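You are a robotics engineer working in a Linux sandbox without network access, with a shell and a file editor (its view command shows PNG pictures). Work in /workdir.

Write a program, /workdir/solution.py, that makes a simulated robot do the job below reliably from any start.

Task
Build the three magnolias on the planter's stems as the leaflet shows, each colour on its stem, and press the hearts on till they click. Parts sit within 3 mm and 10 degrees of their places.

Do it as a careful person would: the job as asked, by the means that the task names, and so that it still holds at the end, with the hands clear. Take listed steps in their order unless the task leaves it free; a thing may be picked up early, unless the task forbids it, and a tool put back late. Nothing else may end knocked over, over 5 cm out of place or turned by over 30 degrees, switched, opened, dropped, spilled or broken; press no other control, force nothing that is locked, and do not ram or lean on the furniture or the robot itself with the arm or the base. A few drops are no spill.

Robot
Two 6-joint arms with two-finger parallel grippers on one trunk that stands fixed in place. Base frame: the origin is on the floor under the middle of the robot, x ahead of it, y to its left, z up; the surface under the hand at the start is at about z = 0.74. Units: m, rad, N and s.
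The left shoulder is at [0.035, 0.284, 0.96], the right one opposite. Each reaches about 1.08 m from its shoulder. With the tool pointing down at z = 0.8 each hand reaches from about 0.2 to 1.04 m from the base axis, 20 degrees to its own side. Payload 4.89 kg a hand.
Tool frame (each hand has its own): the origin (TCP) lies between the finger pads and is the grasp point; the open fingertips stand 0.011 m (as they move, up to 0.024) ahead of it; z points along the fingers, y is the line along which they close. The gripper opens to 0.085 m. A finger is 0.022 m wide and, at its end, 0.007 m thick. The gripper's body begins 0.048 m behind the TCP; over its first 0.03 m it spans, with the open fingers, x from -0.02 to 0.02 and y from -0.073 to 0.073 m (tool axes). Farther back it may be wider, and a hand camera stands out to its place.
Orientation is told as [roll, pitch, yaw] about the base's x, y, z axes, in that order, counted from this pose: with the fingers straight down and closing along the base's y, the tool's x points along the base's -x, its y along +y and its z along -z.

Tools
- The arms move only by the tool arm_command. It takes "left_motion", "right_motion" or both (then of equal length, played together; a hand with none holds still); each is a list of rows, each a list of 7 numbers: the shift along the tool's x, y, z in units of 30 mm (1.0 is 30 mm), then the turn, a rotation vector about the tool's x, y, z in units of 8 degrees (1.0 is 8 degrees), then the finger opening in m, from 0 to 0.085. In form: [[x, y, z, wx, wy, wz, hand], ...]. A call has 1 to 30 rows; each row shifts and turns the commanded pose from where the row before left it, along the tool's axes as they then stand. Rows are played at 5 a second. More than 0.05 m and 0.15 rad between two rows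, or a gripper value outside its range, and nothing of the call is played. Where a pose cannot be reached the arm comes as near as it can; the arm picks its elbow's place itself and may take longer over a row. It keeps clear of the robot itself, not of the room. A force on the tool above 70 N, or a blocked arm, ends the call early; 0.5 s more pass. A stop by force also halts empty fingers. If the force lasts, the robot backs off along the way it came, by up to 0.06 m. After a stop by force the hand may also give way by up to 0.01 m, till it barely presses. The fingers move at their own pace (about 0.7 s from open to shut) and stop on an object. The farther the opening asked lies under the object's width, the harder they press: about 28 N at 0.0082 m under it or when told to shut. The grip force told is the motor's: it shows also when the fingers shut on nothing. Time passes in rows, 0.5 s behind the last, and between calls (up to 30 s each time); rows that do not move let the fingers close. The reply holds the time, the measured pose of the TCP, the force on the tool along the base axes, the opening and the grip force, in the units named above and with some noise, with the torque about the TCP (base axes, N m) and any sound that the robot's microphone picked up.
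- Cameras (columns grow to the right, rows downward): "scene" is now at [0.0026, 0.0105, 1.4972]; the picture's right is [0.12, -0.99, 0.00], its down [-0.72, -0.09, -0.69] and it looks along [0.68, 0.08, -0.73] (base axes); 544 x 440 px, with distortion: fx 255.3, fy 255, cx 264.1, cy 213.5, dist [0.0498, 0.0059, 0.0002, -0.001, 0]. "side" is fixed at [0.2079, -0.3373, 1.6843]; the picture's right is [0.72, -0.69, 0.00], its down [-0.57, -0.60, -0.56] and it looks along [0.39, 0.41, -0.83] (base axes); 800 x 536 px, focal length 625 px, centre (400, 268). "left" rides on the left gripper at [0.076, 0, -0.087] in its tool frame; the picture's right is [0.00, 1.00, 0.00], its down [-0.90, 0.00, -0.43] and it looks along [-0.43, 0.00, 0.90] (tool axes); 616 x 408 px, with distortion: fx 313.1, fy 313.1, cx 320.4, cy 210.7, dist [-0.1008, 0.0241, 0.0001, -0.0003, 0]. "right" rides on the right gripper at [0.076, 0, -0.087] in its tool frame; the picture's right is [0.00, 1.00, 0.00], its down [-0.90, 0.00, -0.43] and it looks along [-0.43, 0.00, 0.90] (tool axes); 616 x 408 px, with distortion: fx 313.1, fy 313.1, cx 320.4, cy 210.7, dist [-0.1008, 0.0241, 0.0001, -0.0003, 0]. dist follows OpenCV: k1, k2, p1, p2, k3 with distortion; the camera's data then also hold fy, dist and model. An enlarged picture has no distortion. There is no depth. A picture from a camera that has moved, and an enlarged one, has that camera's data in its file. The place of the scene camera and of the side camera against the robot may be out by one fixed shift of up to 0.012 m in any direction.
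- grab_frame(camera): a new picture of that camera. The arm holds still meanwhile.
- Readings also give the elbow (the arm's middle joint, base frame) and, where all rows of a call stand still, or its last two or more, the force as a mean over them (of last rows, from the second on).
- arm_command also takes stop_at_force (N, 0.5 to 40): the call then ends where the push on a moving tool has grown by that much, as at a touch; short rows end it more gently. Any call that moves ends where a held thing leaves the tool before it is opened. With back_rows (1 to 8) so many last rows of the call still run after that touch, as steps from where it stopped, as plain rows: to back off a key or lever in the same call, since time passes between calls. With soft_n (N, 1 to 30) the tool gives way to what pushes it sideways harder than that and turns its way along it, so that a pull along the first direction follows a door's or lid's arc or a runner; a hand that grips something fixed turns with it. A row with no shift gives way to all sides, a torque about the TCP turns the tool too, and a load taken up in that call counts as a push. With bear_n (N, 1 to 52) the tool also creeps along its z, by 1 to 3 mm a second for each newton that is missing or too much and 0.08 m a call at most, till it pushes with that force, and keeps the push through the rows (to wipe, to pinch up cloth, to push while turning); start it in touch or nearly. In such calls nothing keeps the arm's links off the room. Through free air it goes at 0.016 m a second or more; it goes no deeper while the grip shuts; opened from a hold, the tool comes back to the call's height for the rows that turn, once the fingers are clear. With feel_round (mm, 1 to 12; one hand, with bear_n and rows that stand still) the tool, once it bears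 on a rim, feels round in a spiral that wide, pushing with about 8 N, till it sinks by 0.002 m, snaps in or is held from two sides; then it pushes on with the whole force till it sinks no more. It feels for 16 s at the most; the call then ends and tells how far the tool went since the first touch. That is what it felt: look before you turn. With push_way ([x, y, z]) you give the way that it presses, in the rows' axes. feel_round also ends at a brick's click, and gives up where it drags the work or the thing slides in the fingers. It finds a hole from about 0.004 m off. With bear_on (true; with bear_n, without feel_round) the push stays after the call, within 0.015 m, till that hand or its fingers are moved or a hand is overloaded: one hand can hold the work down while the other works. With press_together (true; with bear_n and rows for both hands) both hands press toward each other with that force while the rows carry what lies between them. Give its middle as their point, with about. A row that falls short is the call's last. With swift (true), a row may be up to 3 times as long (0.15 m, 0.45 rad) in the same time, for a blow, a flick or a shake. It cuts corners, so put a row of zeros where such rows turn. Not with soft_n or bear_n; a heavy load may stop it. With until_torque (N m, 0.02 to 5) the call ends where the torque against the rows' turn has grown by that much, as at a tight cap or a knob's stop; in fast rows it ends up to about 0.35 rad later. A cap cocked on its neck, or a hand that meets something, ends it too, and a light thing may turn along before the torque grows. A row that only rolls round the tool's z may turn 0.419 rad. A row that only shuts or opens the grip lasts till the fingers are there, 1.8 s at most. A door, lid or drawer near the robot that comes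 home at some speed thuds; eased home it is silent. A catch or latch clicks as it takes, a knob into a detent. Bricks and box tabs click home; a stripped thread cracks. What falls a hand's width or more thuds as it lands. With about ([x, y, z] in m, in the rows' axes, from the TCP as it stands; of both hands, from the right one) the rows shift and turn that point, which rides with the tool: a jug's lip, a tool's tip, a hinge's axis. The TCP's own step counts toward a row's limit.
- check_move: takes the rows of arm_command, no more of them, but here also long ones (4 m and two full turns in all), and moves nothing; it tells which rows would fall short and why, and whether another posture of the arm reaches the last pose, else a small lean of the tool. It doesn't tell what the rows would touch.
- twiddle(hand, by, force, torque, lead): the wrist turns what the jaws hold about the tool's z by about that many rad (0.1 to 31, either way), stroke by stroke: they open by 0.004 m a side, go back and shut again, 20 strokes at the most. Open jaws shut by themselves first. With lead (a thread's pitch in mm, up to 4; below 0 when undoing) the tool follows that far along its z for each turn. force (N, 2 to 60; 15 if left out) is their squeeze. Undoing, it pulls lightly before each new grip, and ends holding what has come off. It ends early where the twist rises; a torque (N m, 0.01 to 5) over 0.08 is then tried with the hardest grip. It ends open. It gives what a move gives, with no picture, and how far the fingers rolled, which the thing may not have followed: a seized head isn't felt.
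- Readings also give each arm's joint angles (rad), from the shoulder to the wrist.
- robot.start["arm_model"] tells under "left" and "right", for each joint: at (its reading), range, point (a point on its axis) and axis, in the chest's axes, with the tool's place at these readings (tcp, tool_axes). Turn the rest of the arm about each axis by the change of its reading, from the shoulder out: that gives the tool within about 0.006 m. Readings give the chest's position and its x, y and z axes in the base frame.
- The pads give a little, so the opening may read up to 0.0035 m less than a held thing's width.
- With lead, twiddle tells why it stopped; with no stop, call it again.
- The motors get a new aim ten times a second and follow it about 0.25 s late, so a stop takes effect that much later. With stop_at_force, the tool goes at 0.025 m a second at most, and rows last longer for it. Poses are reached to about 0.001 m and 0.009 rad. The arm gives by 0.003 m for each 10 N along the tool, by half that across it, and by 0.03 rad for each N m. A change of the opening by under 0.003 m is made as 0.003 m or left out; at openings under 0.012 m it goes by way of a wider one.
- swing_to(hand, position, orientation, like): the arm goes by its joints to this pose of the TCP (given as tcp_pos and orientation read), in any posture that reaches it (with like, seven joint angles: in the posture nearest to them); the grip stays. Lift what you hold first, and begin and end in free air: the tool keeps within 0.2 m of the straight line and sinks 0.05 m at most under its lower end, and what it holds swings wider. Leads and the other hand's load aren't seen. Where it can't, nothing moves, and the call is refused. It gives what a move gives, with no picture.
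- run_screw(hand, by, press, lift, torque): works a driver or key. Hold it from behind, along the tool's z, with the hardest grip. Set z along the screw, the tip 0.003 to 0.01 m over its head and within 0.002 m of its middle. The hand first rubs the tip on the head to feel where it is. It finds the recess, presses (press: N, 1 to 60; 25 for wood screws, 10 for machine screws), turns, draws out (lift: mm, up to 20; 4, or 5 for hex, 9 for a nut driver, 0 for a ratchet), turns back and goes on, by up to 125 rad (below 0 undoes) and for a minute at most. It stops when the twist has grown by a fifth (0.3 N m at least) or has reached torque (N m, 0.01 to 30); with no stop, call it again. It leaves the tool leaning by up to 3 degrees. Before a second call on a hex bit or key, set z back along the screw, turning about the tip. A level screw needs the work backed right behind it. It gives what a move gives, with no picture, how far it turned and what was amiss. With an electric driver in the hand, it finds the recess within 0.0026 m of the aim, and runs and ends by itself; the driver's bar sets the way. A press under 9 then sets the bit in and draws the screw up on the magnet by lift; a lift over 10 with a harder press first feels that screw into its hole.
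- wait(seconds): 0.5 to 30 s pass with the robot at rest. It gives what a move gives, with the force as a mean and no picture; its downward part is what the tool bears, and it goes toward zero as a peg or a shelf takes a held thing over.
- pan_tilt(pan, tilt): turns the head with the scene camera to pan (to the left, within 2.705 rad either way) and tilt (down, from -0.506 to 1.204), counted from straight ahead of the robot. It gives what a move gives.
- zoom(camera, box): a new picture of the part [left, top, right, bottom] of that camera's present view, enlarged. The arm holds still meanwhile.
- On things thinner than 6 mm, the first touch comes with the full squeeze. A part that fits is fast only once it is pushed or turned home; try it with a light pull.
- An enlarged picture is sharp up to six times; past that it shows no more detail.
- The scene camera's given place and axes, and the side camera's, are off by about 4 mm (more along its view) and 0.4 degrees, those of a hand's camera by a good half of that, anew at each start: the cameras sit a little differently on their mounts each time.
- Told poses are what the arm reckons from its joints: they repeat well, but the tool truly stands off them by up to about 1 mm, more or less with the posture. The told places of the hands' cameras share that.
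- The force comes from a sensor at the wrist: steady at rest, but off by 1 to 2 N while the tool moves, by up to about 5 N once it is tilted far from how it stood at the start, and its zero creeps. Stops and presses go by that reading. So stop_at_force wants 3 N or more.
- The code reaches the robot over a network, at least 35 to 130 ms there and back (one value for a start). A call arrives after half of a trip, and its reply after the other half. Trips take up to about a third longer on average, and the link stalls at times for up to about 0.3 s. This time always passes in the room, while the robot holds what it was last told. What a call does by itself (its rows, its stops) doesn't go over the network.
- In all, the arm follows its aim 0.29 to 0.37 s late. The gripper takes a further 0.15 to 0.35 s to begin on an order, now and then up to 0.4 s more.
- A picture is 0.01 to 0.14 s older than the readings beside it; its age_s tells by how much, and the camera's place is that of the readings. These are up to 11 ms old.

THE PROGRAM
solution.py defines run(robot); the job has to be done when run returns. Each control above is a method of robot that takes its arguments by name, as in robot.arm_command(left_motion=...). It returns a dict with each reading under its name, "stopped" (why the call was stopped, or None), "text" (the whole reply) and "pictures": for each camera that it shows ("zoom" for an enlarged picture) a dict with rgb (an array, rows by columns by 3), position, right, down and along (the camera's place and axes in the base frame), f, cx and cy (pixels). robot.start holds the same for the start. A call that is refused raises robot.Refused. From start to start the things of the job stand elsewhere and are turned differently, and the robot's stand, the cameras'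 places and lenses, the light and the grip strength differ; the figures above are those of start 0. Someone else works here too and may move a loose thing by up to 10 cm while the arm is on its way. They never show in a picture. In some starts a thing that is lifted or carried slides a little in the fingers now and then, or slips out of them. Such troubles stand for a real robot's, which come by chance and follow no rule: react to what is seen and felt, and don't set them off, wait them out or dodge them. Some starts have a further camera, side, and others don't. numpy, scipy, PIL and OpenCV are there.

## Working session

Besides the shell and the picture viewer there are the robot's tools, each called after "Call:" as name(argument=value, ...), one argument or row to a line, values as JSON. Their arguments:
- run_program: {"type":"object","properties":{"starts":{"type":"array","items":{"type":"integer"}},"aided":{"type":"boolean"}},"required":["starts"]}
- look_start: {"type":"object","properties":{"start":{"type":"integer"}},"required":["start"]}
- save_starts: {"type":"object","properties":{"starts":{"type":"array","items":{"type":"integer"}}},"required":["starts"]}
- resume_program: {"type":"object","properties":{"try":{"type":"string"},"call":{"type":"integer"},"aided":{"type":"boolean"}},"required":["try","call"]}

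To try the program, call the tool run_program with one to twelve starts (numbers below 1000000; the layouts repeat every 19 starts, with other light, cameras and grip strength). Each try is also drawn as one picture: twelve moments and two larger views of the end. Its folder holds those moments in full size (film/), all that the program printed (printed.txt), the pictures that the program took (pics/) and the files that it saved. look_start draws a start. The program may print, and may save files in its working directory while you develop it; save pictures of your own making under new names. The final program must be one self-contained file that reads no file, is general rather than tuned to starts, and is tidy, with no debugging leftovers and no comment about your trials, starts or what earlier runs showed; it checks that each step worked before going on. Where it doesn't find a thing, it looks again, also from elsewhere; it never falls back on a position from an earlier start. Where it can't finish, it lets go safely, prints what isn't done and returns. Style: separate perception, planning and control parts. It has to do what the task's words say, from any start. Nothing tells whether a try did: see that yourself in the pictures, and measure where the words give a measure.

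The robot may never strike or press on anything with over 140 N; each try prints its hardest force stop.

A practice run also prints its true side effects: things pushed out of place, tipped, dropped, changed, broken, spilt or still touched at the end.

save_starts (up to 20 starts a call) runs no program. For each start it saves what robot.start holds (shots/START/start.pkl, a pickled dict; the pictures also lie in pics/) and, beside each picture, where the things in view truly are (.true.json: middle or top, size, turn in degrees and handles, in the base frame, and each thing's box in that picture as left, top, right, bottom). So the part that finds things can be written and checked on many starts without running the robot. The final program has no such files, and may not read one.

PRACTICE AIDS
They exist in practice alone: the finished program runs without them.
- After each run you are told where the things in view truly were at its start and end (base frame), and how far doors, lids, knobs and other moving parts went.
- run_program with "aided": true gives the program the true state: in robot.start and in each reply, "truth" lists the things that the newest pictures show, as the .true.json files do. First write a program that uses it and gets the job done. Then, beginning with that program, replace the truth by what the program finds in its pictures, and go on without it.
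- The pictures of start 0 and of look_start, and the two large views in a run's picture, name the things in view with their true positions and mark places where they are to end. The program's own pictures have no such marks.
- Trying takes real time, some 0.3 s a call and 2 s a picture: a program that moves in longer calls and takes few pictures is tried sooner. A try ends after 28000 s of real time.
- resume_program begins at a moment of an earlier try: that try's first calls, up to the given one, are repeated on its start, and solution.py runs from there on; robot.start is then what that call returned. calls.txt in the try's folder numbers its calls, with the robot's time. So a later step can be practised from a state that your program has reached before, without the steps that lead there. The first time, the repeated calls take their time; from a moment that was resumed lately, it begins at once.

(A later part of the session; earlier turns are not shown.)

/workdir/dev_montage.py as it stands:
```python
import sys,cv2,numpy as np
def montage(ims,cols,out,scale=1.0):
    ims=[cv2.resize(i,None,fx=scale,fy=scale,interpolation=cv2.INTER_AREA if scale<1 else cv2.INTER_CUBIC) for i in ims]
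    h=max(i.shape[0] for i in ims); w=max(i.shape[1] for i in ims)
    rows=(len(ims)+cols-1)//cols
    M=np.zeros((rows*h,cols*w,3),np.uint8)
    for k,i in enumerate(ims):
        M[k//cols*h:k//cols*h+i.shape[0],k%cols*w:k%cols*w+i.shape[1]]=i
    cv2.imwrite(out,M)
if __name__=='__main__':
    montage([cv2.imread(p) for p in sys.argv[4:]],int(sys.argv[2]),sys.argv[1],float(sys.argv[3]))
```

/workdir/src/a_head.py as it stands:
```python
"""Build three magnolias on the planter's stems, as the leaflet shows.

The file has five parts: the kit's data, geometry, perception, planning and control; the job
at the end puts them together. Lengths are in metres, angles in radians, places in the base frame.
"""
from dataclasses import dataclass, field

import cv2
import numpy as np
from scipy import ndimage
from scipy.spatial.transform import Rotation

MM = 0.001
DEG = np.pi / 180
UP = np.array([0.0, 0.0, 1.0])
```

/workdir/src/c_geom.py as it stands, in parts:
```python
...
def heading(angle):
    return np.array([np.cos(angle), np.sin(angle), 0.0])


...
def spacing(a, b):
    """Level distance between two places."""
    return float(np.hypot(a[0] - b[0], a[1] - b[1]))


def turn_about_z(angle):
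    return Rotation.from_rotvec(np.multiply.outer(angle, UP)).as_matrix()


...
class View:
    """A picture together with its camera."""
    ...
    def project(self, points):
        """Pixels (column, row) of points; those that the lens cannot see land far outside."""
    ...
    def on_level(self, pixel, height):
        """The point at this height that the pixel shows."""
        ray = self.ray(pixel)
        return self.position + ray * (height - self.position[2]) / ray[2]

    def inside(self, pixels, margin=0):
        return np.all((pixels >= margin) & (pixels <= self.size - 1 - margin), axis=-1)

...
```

View /workdir/v/a.png

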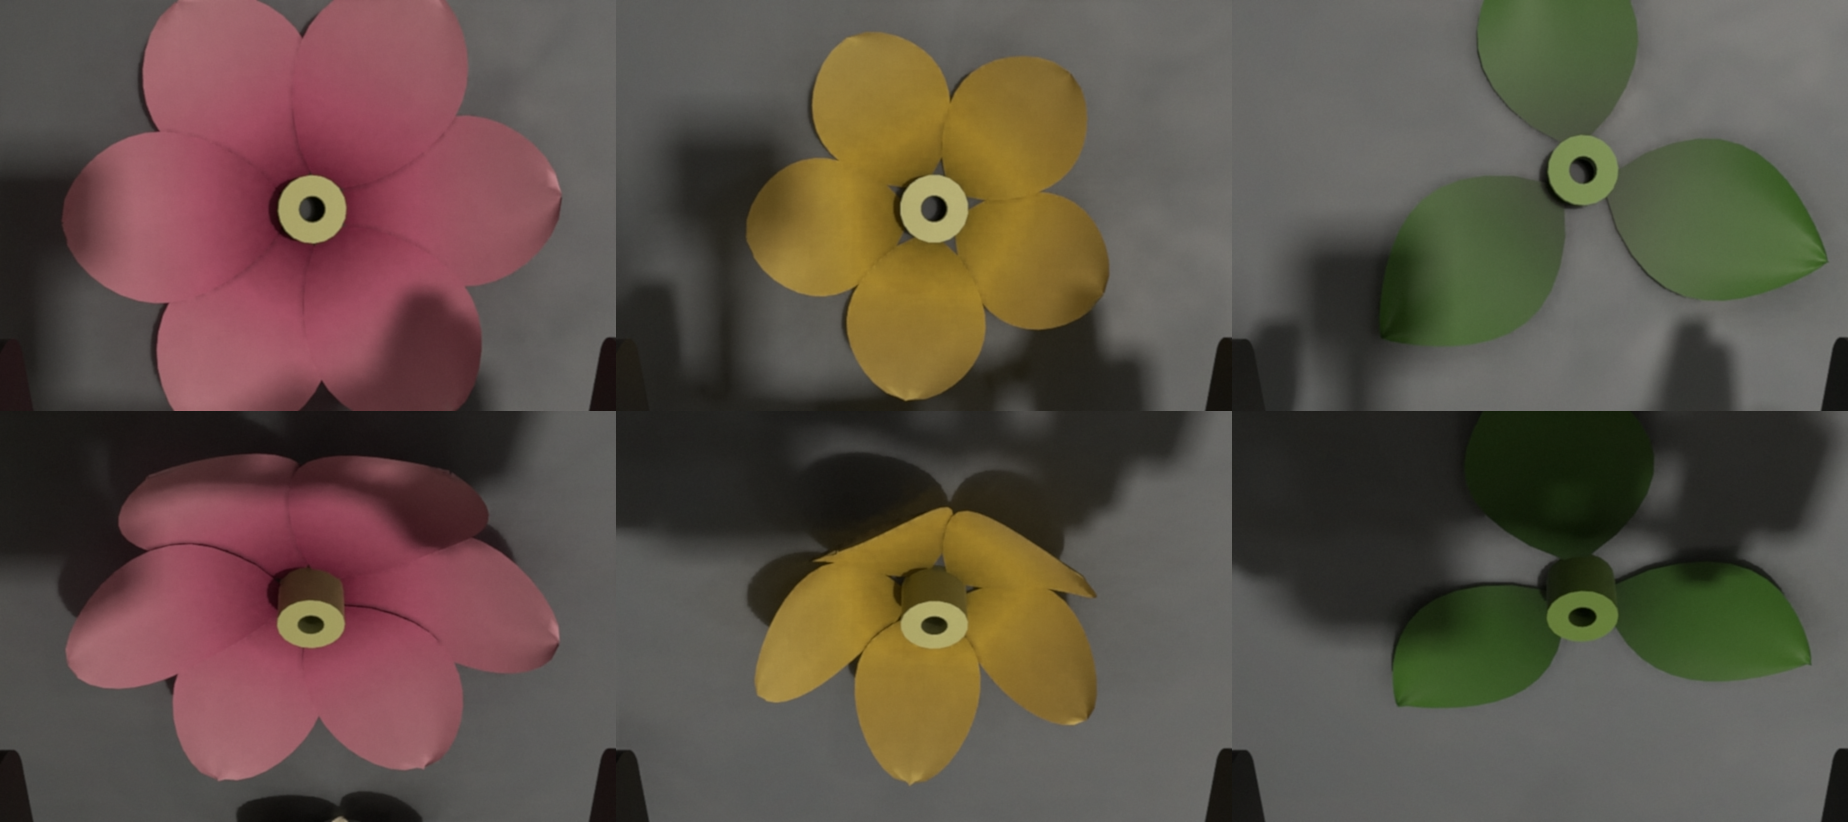

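```bash
cd /workdir; cat > data.py <<'E'
"""dev: load survey data"""
import glob,json,ast,numpy as np,cv2,re
def loadpic(path):
    c={k:(np.array(v) if isinstance(v,list) else v) for k,v in json.load(open(path[:-4]+'.json')).items()}
    c['rgb']=cv2.imread(path)[...,::-1].copy(); c['path']=path
    return c
def survey(run):
    pics=[loadpic(p) for p in sorted(glob.glob(run+'/pics/*.png')) if '/000_' not in p]
    truths=[ast.literal_eval(l[6:]) for l in open(run+'/printed.txt') if l.startswith('TRUTH')]
    return pics,truths
def hub_of(t):
    c=np.array(t['centre'],float);a=np.radians(t['yaw']);d=np.array([np.cos(a),np.sin(a),0])
    off={'leaf trio':0.012,'small petal ring':0.0035}.get(t['name'],0)
    return c-off*d
E
python - <<'E'
from data import *
for run in sorted(glob.glob('runs/008_start2[0-3]')):
    pics,T=survey(run)
    print(run,len(pics),[len(t) for t in T]); print([t['name'] for t in T[0]])
E
```

```text
runs/008_start20 6 [13, 14, 14, 13, 13, 13]
['mirrored planter', 'leaf trio', 'large petal ring', 'small petal ring', 'leaf trio', 'large petal ring', 'small petal ring', 'leaf trio', 'large petal ring', 'small petal ring', 'flower heart', 'flower heart', 'flower heart']
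runs/008_start21 6 [13, 14, 13, 13, 13, 13]
['mirrored planter', 'leaf trio', 'large petal ring', 'small petal ring', 'leaf trio', 'large petal ring', 'small petal ring', 'leaf trio', 'large petal ring', 'small petal ring', 'flower heart', 'flower heart', 'flower heart']
runs/008_start22 6 [13, 14, 15, 13, 13, 14]
['mirrored planter', 'leaf trio', 'large petal ring', 'small petal ring', 'leaf trio', 'large petal ring', 'small petal ring', 'leaf trio', 'large petal ring', 'small petal ring', 'flower heart', 'flower heart', 'flower heart']
runs/008_start23 6 [13, 14, 15, 13, 13, 14]
['mirrored planter', 'leaf trio', 'large petal ring', 'small petal ring', 'leaf trio', 'large petal ring', 'small petal ring', 'leaf trio', 'large petal ring', 'small petal ring', 'flower heart', 'flower heart', 'flower heart']
```

```bash
cd /workdir; cat src/a_head.py src/c_geom.py > geo.py; cat > t1.py <<'E'
from data import *
from geo import *
import matplotlib; 
E
python -c "import matplotlib" ; cat > t1.py <<'E'
from data import *
from geo import *
cols={'leaf':(0,160,0),'pink':(200,0,255),'white':(128,128,128),'yellow':(0,200,230),'table':(255,80,0),'hub':(0,0,0),'grass':(0,255,120)}
S={k:[] for k in cols}
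rng=np.random.default_rng(0)
for run in sorted(glob.glob('runs/008_start*')):
    pics,T=survey(run);T=T[0]
    for p in pics:
        V=View(p);im=cv2.GaussianBlur(p['rgb'].astype(np.float32),(0,0),0.8)+4
        L=np.log(im);F=np.dstack([L[...,0]-L[...,1],L[...,2]-L[...,1],L[...,1]])
        P=np.c_[rng.uniform(0.45,1.0,3000),rng.uniform(-0.35,0.7,3000),np.full(3000,0.74)]
        def samp(P):
            u=V.project(P);ok=V.inside(u,2)&(u[:,1]<250);u=np.round(u[ok]).astype(int);return F[u[:,1],u[:,0]]
        tb=samp(P);ref=np.median(tb,0)
        pl=T[0]
        free=np.array([all(spacing(q,t['centre'])>0.09 for t in T[1:]) and not(abs(q[1]-pl['centre'][1])<0.3 and q[0]>pl['centre'][0]-0.09) and q[0]>pl['centre'][0]-0.27 for q in P[:600]])
        S['table'].append(samp(P[:600][free])-ref)
        if p is pics[0]:print(run[-2:],np.round(ref,2),end=' | ')
        for i,t in enumerate(T[1:10]):
            k=i%3;n=(3,6,5)[k];h=hub_of(t);a=np.radians(t['yaw'])+np.arange(n)*2*np.pi/n
            name='leaf' if k==0 else ('pink','white','yellow')[i//3]
            for r,z in (((0.025,0.005),(0.04,0.008)),((0.025,0.009),(0.042,0.019)),((0.02,0.011),(0.03,0.021)))[k]:
                S[name].append(samp(np.c_[h[0]+r*np.cos(a),h[1]+r*np.sin(a),np.full(n,0.74+z)])-ref)
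        a=np.radians(pl['yaw']);q=np.array([*pl['centre'][:2],0.785])+rng.uniform(-.14,.14,20)[:,None]*heading(a)+rng.uniform(-.025,.025,20)[:,None]*heading(a+np.pi/2)
        S['grass'].append(samp(q)-ref)
img=np.full((800,1600,3),255,np.uint8)
for k,v in S.items():
    if not v: continue
    v=np.concatenate(v)
    for u in v[rng.permutation(len(v))[:2500]]:
        cv2.circle(img,(int(300+u[0]*400),int(200-u[1]*350)),1,cols[k],-1)
        cv2.circle(img,(int(1100+(u[0]-u[1])*300),int(300-u[2]*250)),1,cols[k],-1)
    print('\n',k,len(v),np.round(np.percentile(v,[2,10,50,90,98],axis=0).T,2).tolist(),end='')
cv2.line(img,(300,0),(300,800),(0,0,0));cv2.line(img,(0,200),(800,200),(0,0,0));cv2.line(img,(1100,0),(1100,800),(0,0,0));cv2.line(img,(800,300),(1600,300),(0,0,0))
cv2.imwrite('v/a.png',img)
E
python t1.py
```

```text
20 [-0.05  0.03  4.73] | 21 [-0.01  0.02  5.04] | 22 [-0.15  0.05  4.76] | 23 [-0.01  0.03  4.97] | 24 [ 0.   -0.03  4.67] | 25 [-0.15  0.06  4.98] | 26 [-0.03  0.01  4.84] | 27 [-0.04 -0.02  5.18] | 28 [-0.02 -0.01  4.9 ] | 29 [-0.01 -0.03  4.79] | 30 [-0.03 -0.02  4.7 ] | 31 [-0.01 -0.03  4.97] | 
 leaf 525 [[-0.44, -0.42, -0.33, -0.24, -0.19], [-0.85, -0.8, -0.61, -0.44, -0.36], [-0.44, -0.33, -0.14, 0.04, 0.12]]
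 pink 680 [[0.39, 0.42, 0.56, 0.7, 0.77], [0.07, 0.09, 0.17, 0.24, 0.27], [-0.89, -0.59, -0.2, 0.01, 0.11]]
 white 667 [[0.01, 0.03, 0.07, 0.08, 0.09], [-0.26, -0.16, -0.1, -0.05, 0.03], [-0.4, 0.04, 0.43, 0.62, 0.69]]
 yellow 588 [[0.14, 0.17, 0.19, 0.2, 0.21], [-1.0, -0.96, -0.82, -0.65, -0.6], [-0.16, 0.05, 0.23, 0.42, 0.53]]
 table 3850 [[-0.02, -0.01, -0.0, 0.01, 0.15], [-0.13, -0.01, 0.0, 0.01, 0.03], [-0.77, -0.27, -0.01, 0.18, 0.28]]
 grass 684 [[-0.17, -0.16, -0.14, -0.11, 0.04], [-0.7, -0.67, -0.62, -0.56, -0.49], [-0.96, -0.38, -0.0, 0.12, 0.18]]Traceback (most recent call last):
  File "<string>", line 1, in <module>
    import matplotlib
ModuleNotFoundError: No module named 'matplotlib'
```

View /workdir/v/a.png

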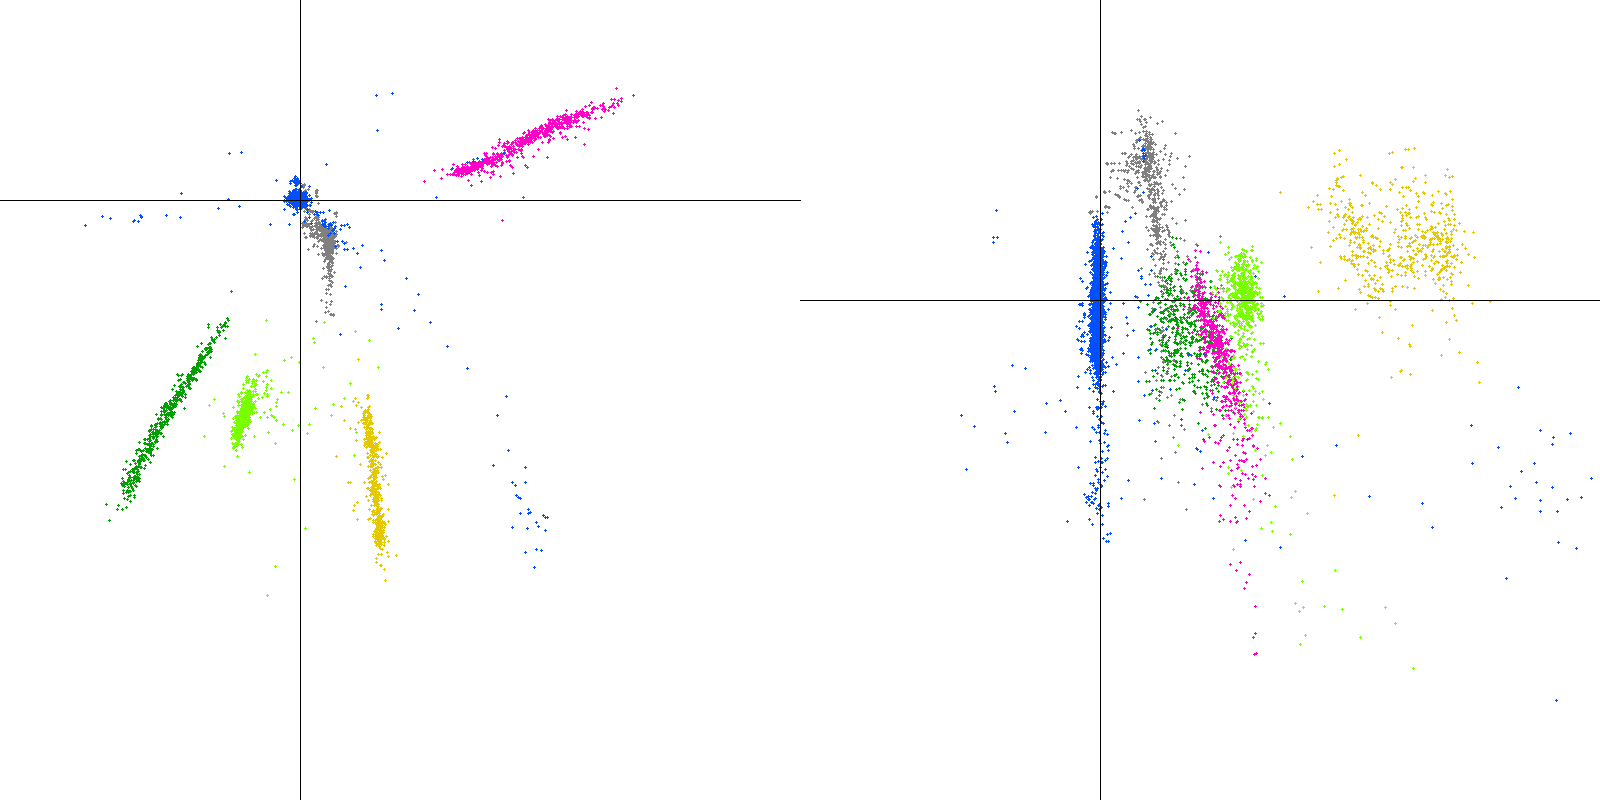

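```bash
cd /workdir; cat > t2.py <<'E'
from data import *
from geo import *
from scipy.optimize import least_squares
import pickle
T=json.load(open('shots/0/pics/000_scene.true.json'))
T=T if isinstance(T,list) else T.get('things',T)
print([(t['name'],t.get('centre') or t.get('middle'),t.get('yaw')) for t in T if 'ring' in t['name'] or 'leaf t' in t['name']])
def rim(q,n,yaw,hub,m=30):
    R,W,a,b,z0,z1,z2,cup=q
    t=(1-np.cos(np.linspace(0,np.pi,m)))/2
    w=W*np.sin(np.pi*t**a).clip(1e-9)**b
    half=np.c_[6+(R-6)*t,w,z0+z1*t+z2*t*t+cup*(w/W)**2]
    P=np.r_[half,half[::-1]*[1,-1,1]]*MM
    return np.array([P@turn_about_z(yaw+k*2*np.pi/n).T+hub for k in range(n)])
def sdf(p):
    L=np.log(cv2.GaussianBlur(p['rgb'].astype(np.float32),(0,0),1.0)+4);F=np.dstack([L[...,0]-L[...,1],L[...,2]-L[...,1]])
    ref=np.median(F[:,:40].reshape(-1,2),0);m=np.linalg.norm(F-ref,axis=2)>0.2
    m=ndimage.binary_opening(m,iterations=1)
    return ndimage.distance_transform_edt(~m)-ndimage.distance_transform_edt(m)+np.where(m,.5,-.5)
out=[]
for ids,n,q0,h0,y0 in (((10,14),6,[53,18,1.2,.6,2,15,6,1],(0.596,-0.305),None),((18,22),5,[39,15,1.2,.6,2,20,6,1],(0.539,-0.158),None),((26,30),3,[58,18,.9,.8,2,15,-6,1],(0.739,-0.131),None)):
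    ps=[loadpic('runs/002_start0/pics/%03d_zoom.png'%i) for i in ids];Vs=[View(p) for p in ps];D=[sdf(p) for p in ps]
    hubpx={10:((312,209),(311,213)),18:((318,208),(318,214)),26:((350,170),(350,205))}[ids[0]]
    hubs=[V.on_level(u,0.752)-[0,0,0.012] for V,u in zip(Vs,hubpx)];print(np.round(hubs,4))
    def pts(x): return [V.project(rim(x[:8],n,x[8],h+np.r_[x[9+2*i:11+2*i]*MM,0])) for i,(V,h) in enumerate(zip(Vs,hubs))]
    def vis(x):
        o=[]
        for V,U in zip(Vs,pts(x)):
            v=V.inside(U,3)
            for k in range(n):
                for j in range(n):
                    if j!=k: v[k]&=np.array([cv2.pointPolygonTest(U[j].astype(np.float32),tuple(map(float,u)),True)<-4 for u in U[k]])
            v[:,:5]=False;v[:,-5:]=False
            o.append(v)
        return o
    def res(x,v): return np.concatenate([ndimage.map_coordinates(d,U[m].T[::-1],order=1,mode='nearest') for d,U,m in zip(D,pts(x),v)]+[x[9:]*3,[(x[4]-2)*1]])
    best=min((np.r_[q0,y,0,0,0,0] for y in np.arange(0,2*np.pi/n,0.05)),key=lambda x:np.mean(abs(res(x,[V.inside(U,3) for V,U in zip(Vs,pts(x))]))))
    x=best
    for it in range(5):
        v=vis(x);r=least_squares(res,x,args=(v,),loss='soft_l1',f_scale=1,x_scale=[1,1,.05,.05,1,1,1,1,.02,1,1,1,1]);x=r.x
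    print(n,np.round(x,2).tolist(),np.degrees(x[8]),np.median(abs(r.fun)))
    for p,U in zip(ps,pts(x)):
        im=p['rgb'][...,::-1].copy();cv2.polylines(im,[np.round(u*8).astype(np.int32) for u in U],True,(255,255,0),1,cv2.LINE_AA,3);out.append(im)
from dev_montage import montage
montage(out[::2]+out[1::2],3,'v/a.png',0.8)
E
python t2.py
```

```text
[('leaf trio', [0.571, 0.527, 0.746], -90.0), ('large petal ring', [0.596, -0.305, 0.751], 93.0), ('small petal ring', [0.54, 0.257, 0.754], 19.0), ('leaf trio', [0.739, -0.131, 0.746], -50.0), ('large petal ring', [0.618, 0.39, 0.751], -166.0), ('small petal ring', [0.717, -0.291, 0.754], 77.0), ('leaf trio', [0.796, 0.399, 0.746], -14.0), ('large petal ring', [0.715, 0.569, 0.751], -157.0), ('small petal ring', [0.539, -0.158, 0.754], -81.0)]
[[ 0.5964 -0.3057  0.74  ]
 [ 0.5965 -0.3055  0.74  ]]
6 [53.51, 20.27, 1.28, 0.57, 1.34, 86.04, -65.02, -19.86, 0.58, 0.08, -0.32, -1.5, -0.41] 33.13888788358792 0.9619426858755049
[[ 0.539  -0.1568  0.74  ]
 [ 0.5392 -0.157   0.74  ]]
5 [39.74, 17.05, 1.25, 0.51, -34.76, 107.15, -45.59, -10.68, 1.1, 0.08, -0.23, -0.21, -0.38] 63.27459333656274 1.3037246456762546
[[ 0.731  -0.1227  0.74  ]
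 [ 0.7309 -0.1225  0.74  ]]
3 [59.13, 18.62, 0.94, 0.84, 0.63, 15.56, -9.54, -2.57, 1.22, -0.08, 0.1, -0.29, -0.16] 69.82761742318509 0.44396351281389174
```

View /workdir/v/a.png

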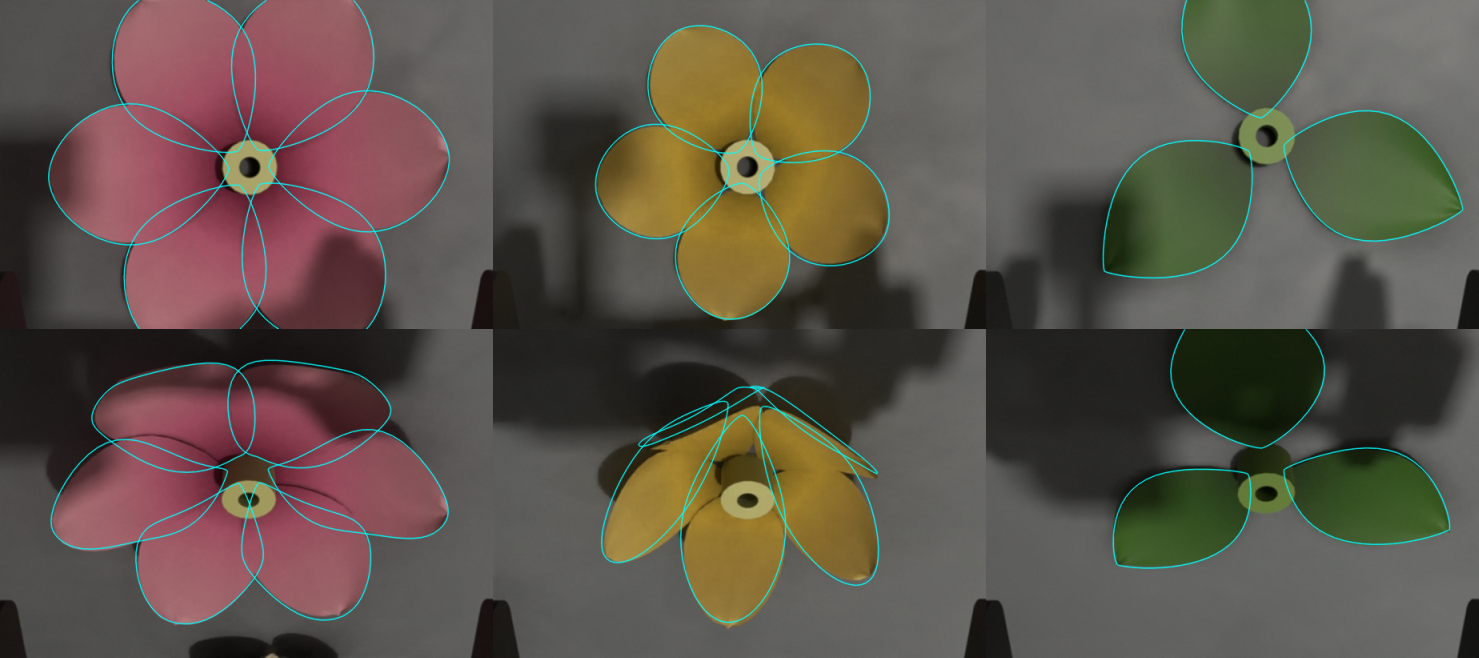

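```bash
cd /workdir; sed -i 's/z0+z1\*t+z2\*t\*t+cup\*(w\/W)\*\*2/2+z1*t+z2*t*t/; s/def sdf(p):/def sdf(p,th):/; s/>0.2$/>th/; s/D=\[sdf(p) for p in ps\]/D=[sdf(p,{6:.33,5:.6,3:.25}[n]) for p in ps]/; s/\[(x\[4\]-2)\*1\]/[x[4],x[7]]/' t2.py; python t2.py | tail -9 | grep -v '\['"'"; 
```

```text
[[ 0.5964 -0.3057  0.74  ]
 [ 0.5965 -0.3055  0.74  ]]
6 [53.17, 19.97, 1.26, 0.52, -0.0, -0.99, 20.99, 0.0, 0.58, 0.08, -0.27, -0.93, -0.36] 33.12984385670955 0.9356281940783573
[[ 0.539  -0.1568  0.74  ]
 [ 0.5392 -0.157   0.74  ]]
5 [39.27, 15.94, 1.32, 0.52, 0.0, -14.82, 39.13, -0.0, 1.1, 0.05, -0.18, 0.26, -0.15] 63.179471953490456 0.7725631062956853
[[ 0.731  -0.1227  0.74  ]
 [ 0.7309 -0.1225  0.74  ]]
3 [58.58, 18.39, 0.95, 0.83, -0.0, 4.6, 1.23, 0.0, 1.22, -0.05, 0.05, -1.13, -0.24] 69.78914765671665 0.5484581495896601
```

View /workdir/v/a.png

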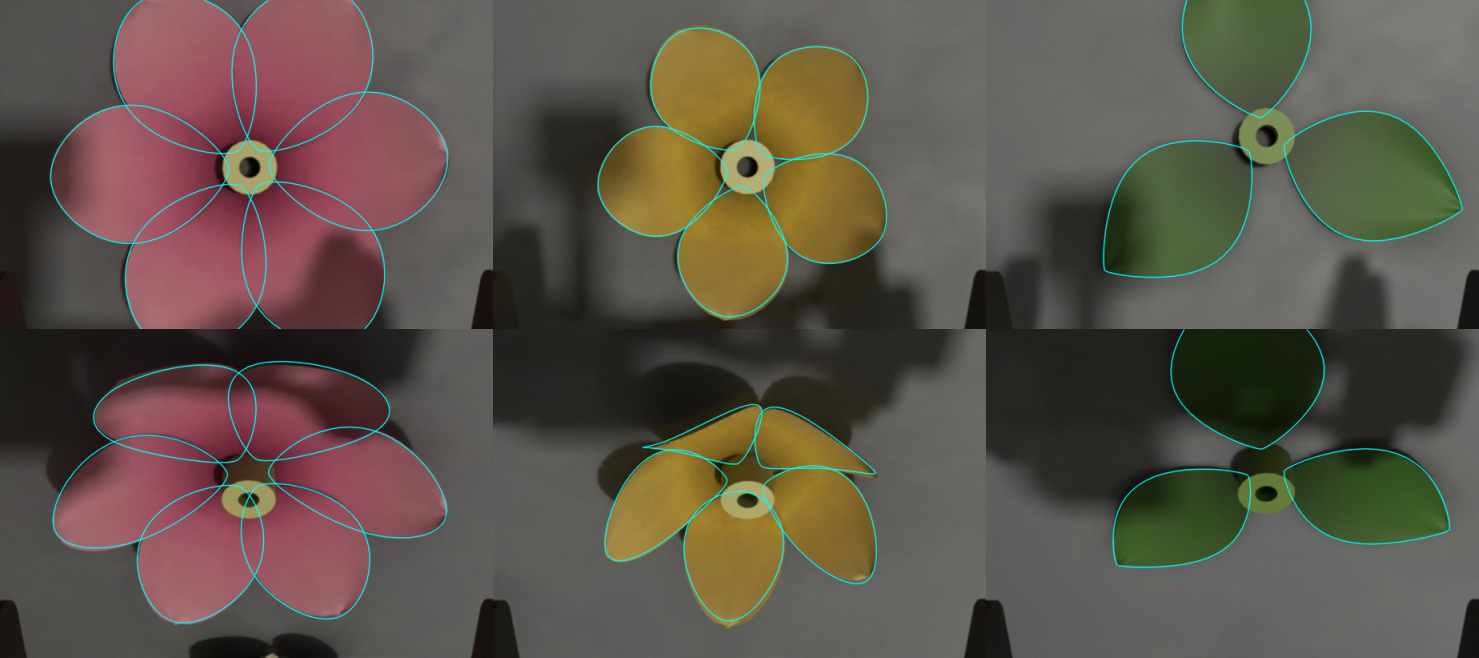

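```bash
cd /workdir; python - <<'E'
import json,glob
print({(tuple(t['foot_top_z'])) for f in glob.glob('shots/*/pics/000_scene.true.json') for t in json.load(open(f)) if 'planter' in t['name'] and 'mirror' in t['name']})
E
ls runs/004_start0/pics runs/005_start0/pics | grep png | tr '\n' ' '; python dev_montage.py v/a.png 4 0.7 runs/003_start0/pics/0{15,17,21,24}*.png $(ls runs/004_start0/pics/*zoom.png | head -4) $(ls runs/005_start0/pics/*zoom.png | tail -4)
```

```text
000_left.png 000_right.png 000_scene.png 000_side.png 010_zoom.png 013_zoom.png 016_zoom.png 019_zoom.png 022_zoom.png 024_zoom.png 028_left.png 032_zoom.png 034_zoom.png 038_zoom.png 040_zoom.png 044_zoom.png 046_zoom.png 049_left.png 053_zoom.png 056_zoom.png 059_zoom.png 062_zoom.png 065_zoom.png 067_zoom.png 071_left.png 000_left.png 000_right.png 000_scene.png 000_side.png 009_left.png 012_left.png 014_left.png 015_zoom.png 023_left.png 026_left.png 028_left.png 029_zoom.png 033_left.png 042_left.png 045_left.png 047_left.png 048_zoom.png 057_left.png 059_left.png 060_zoom.png 064_left.png 073_left.png 076_left.png 078_left.png 079_zoom.png 087_left.png 090_left.png 091_zoom.png 094_left.png 098_zoom.png 101_zoom.png 104_zoom.png 105_left.png 107_left.png Traceback (most recent call last):
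  File "<stdin>", line 2, in <module>
TypeError: string indices must be integers, not 'str'
```

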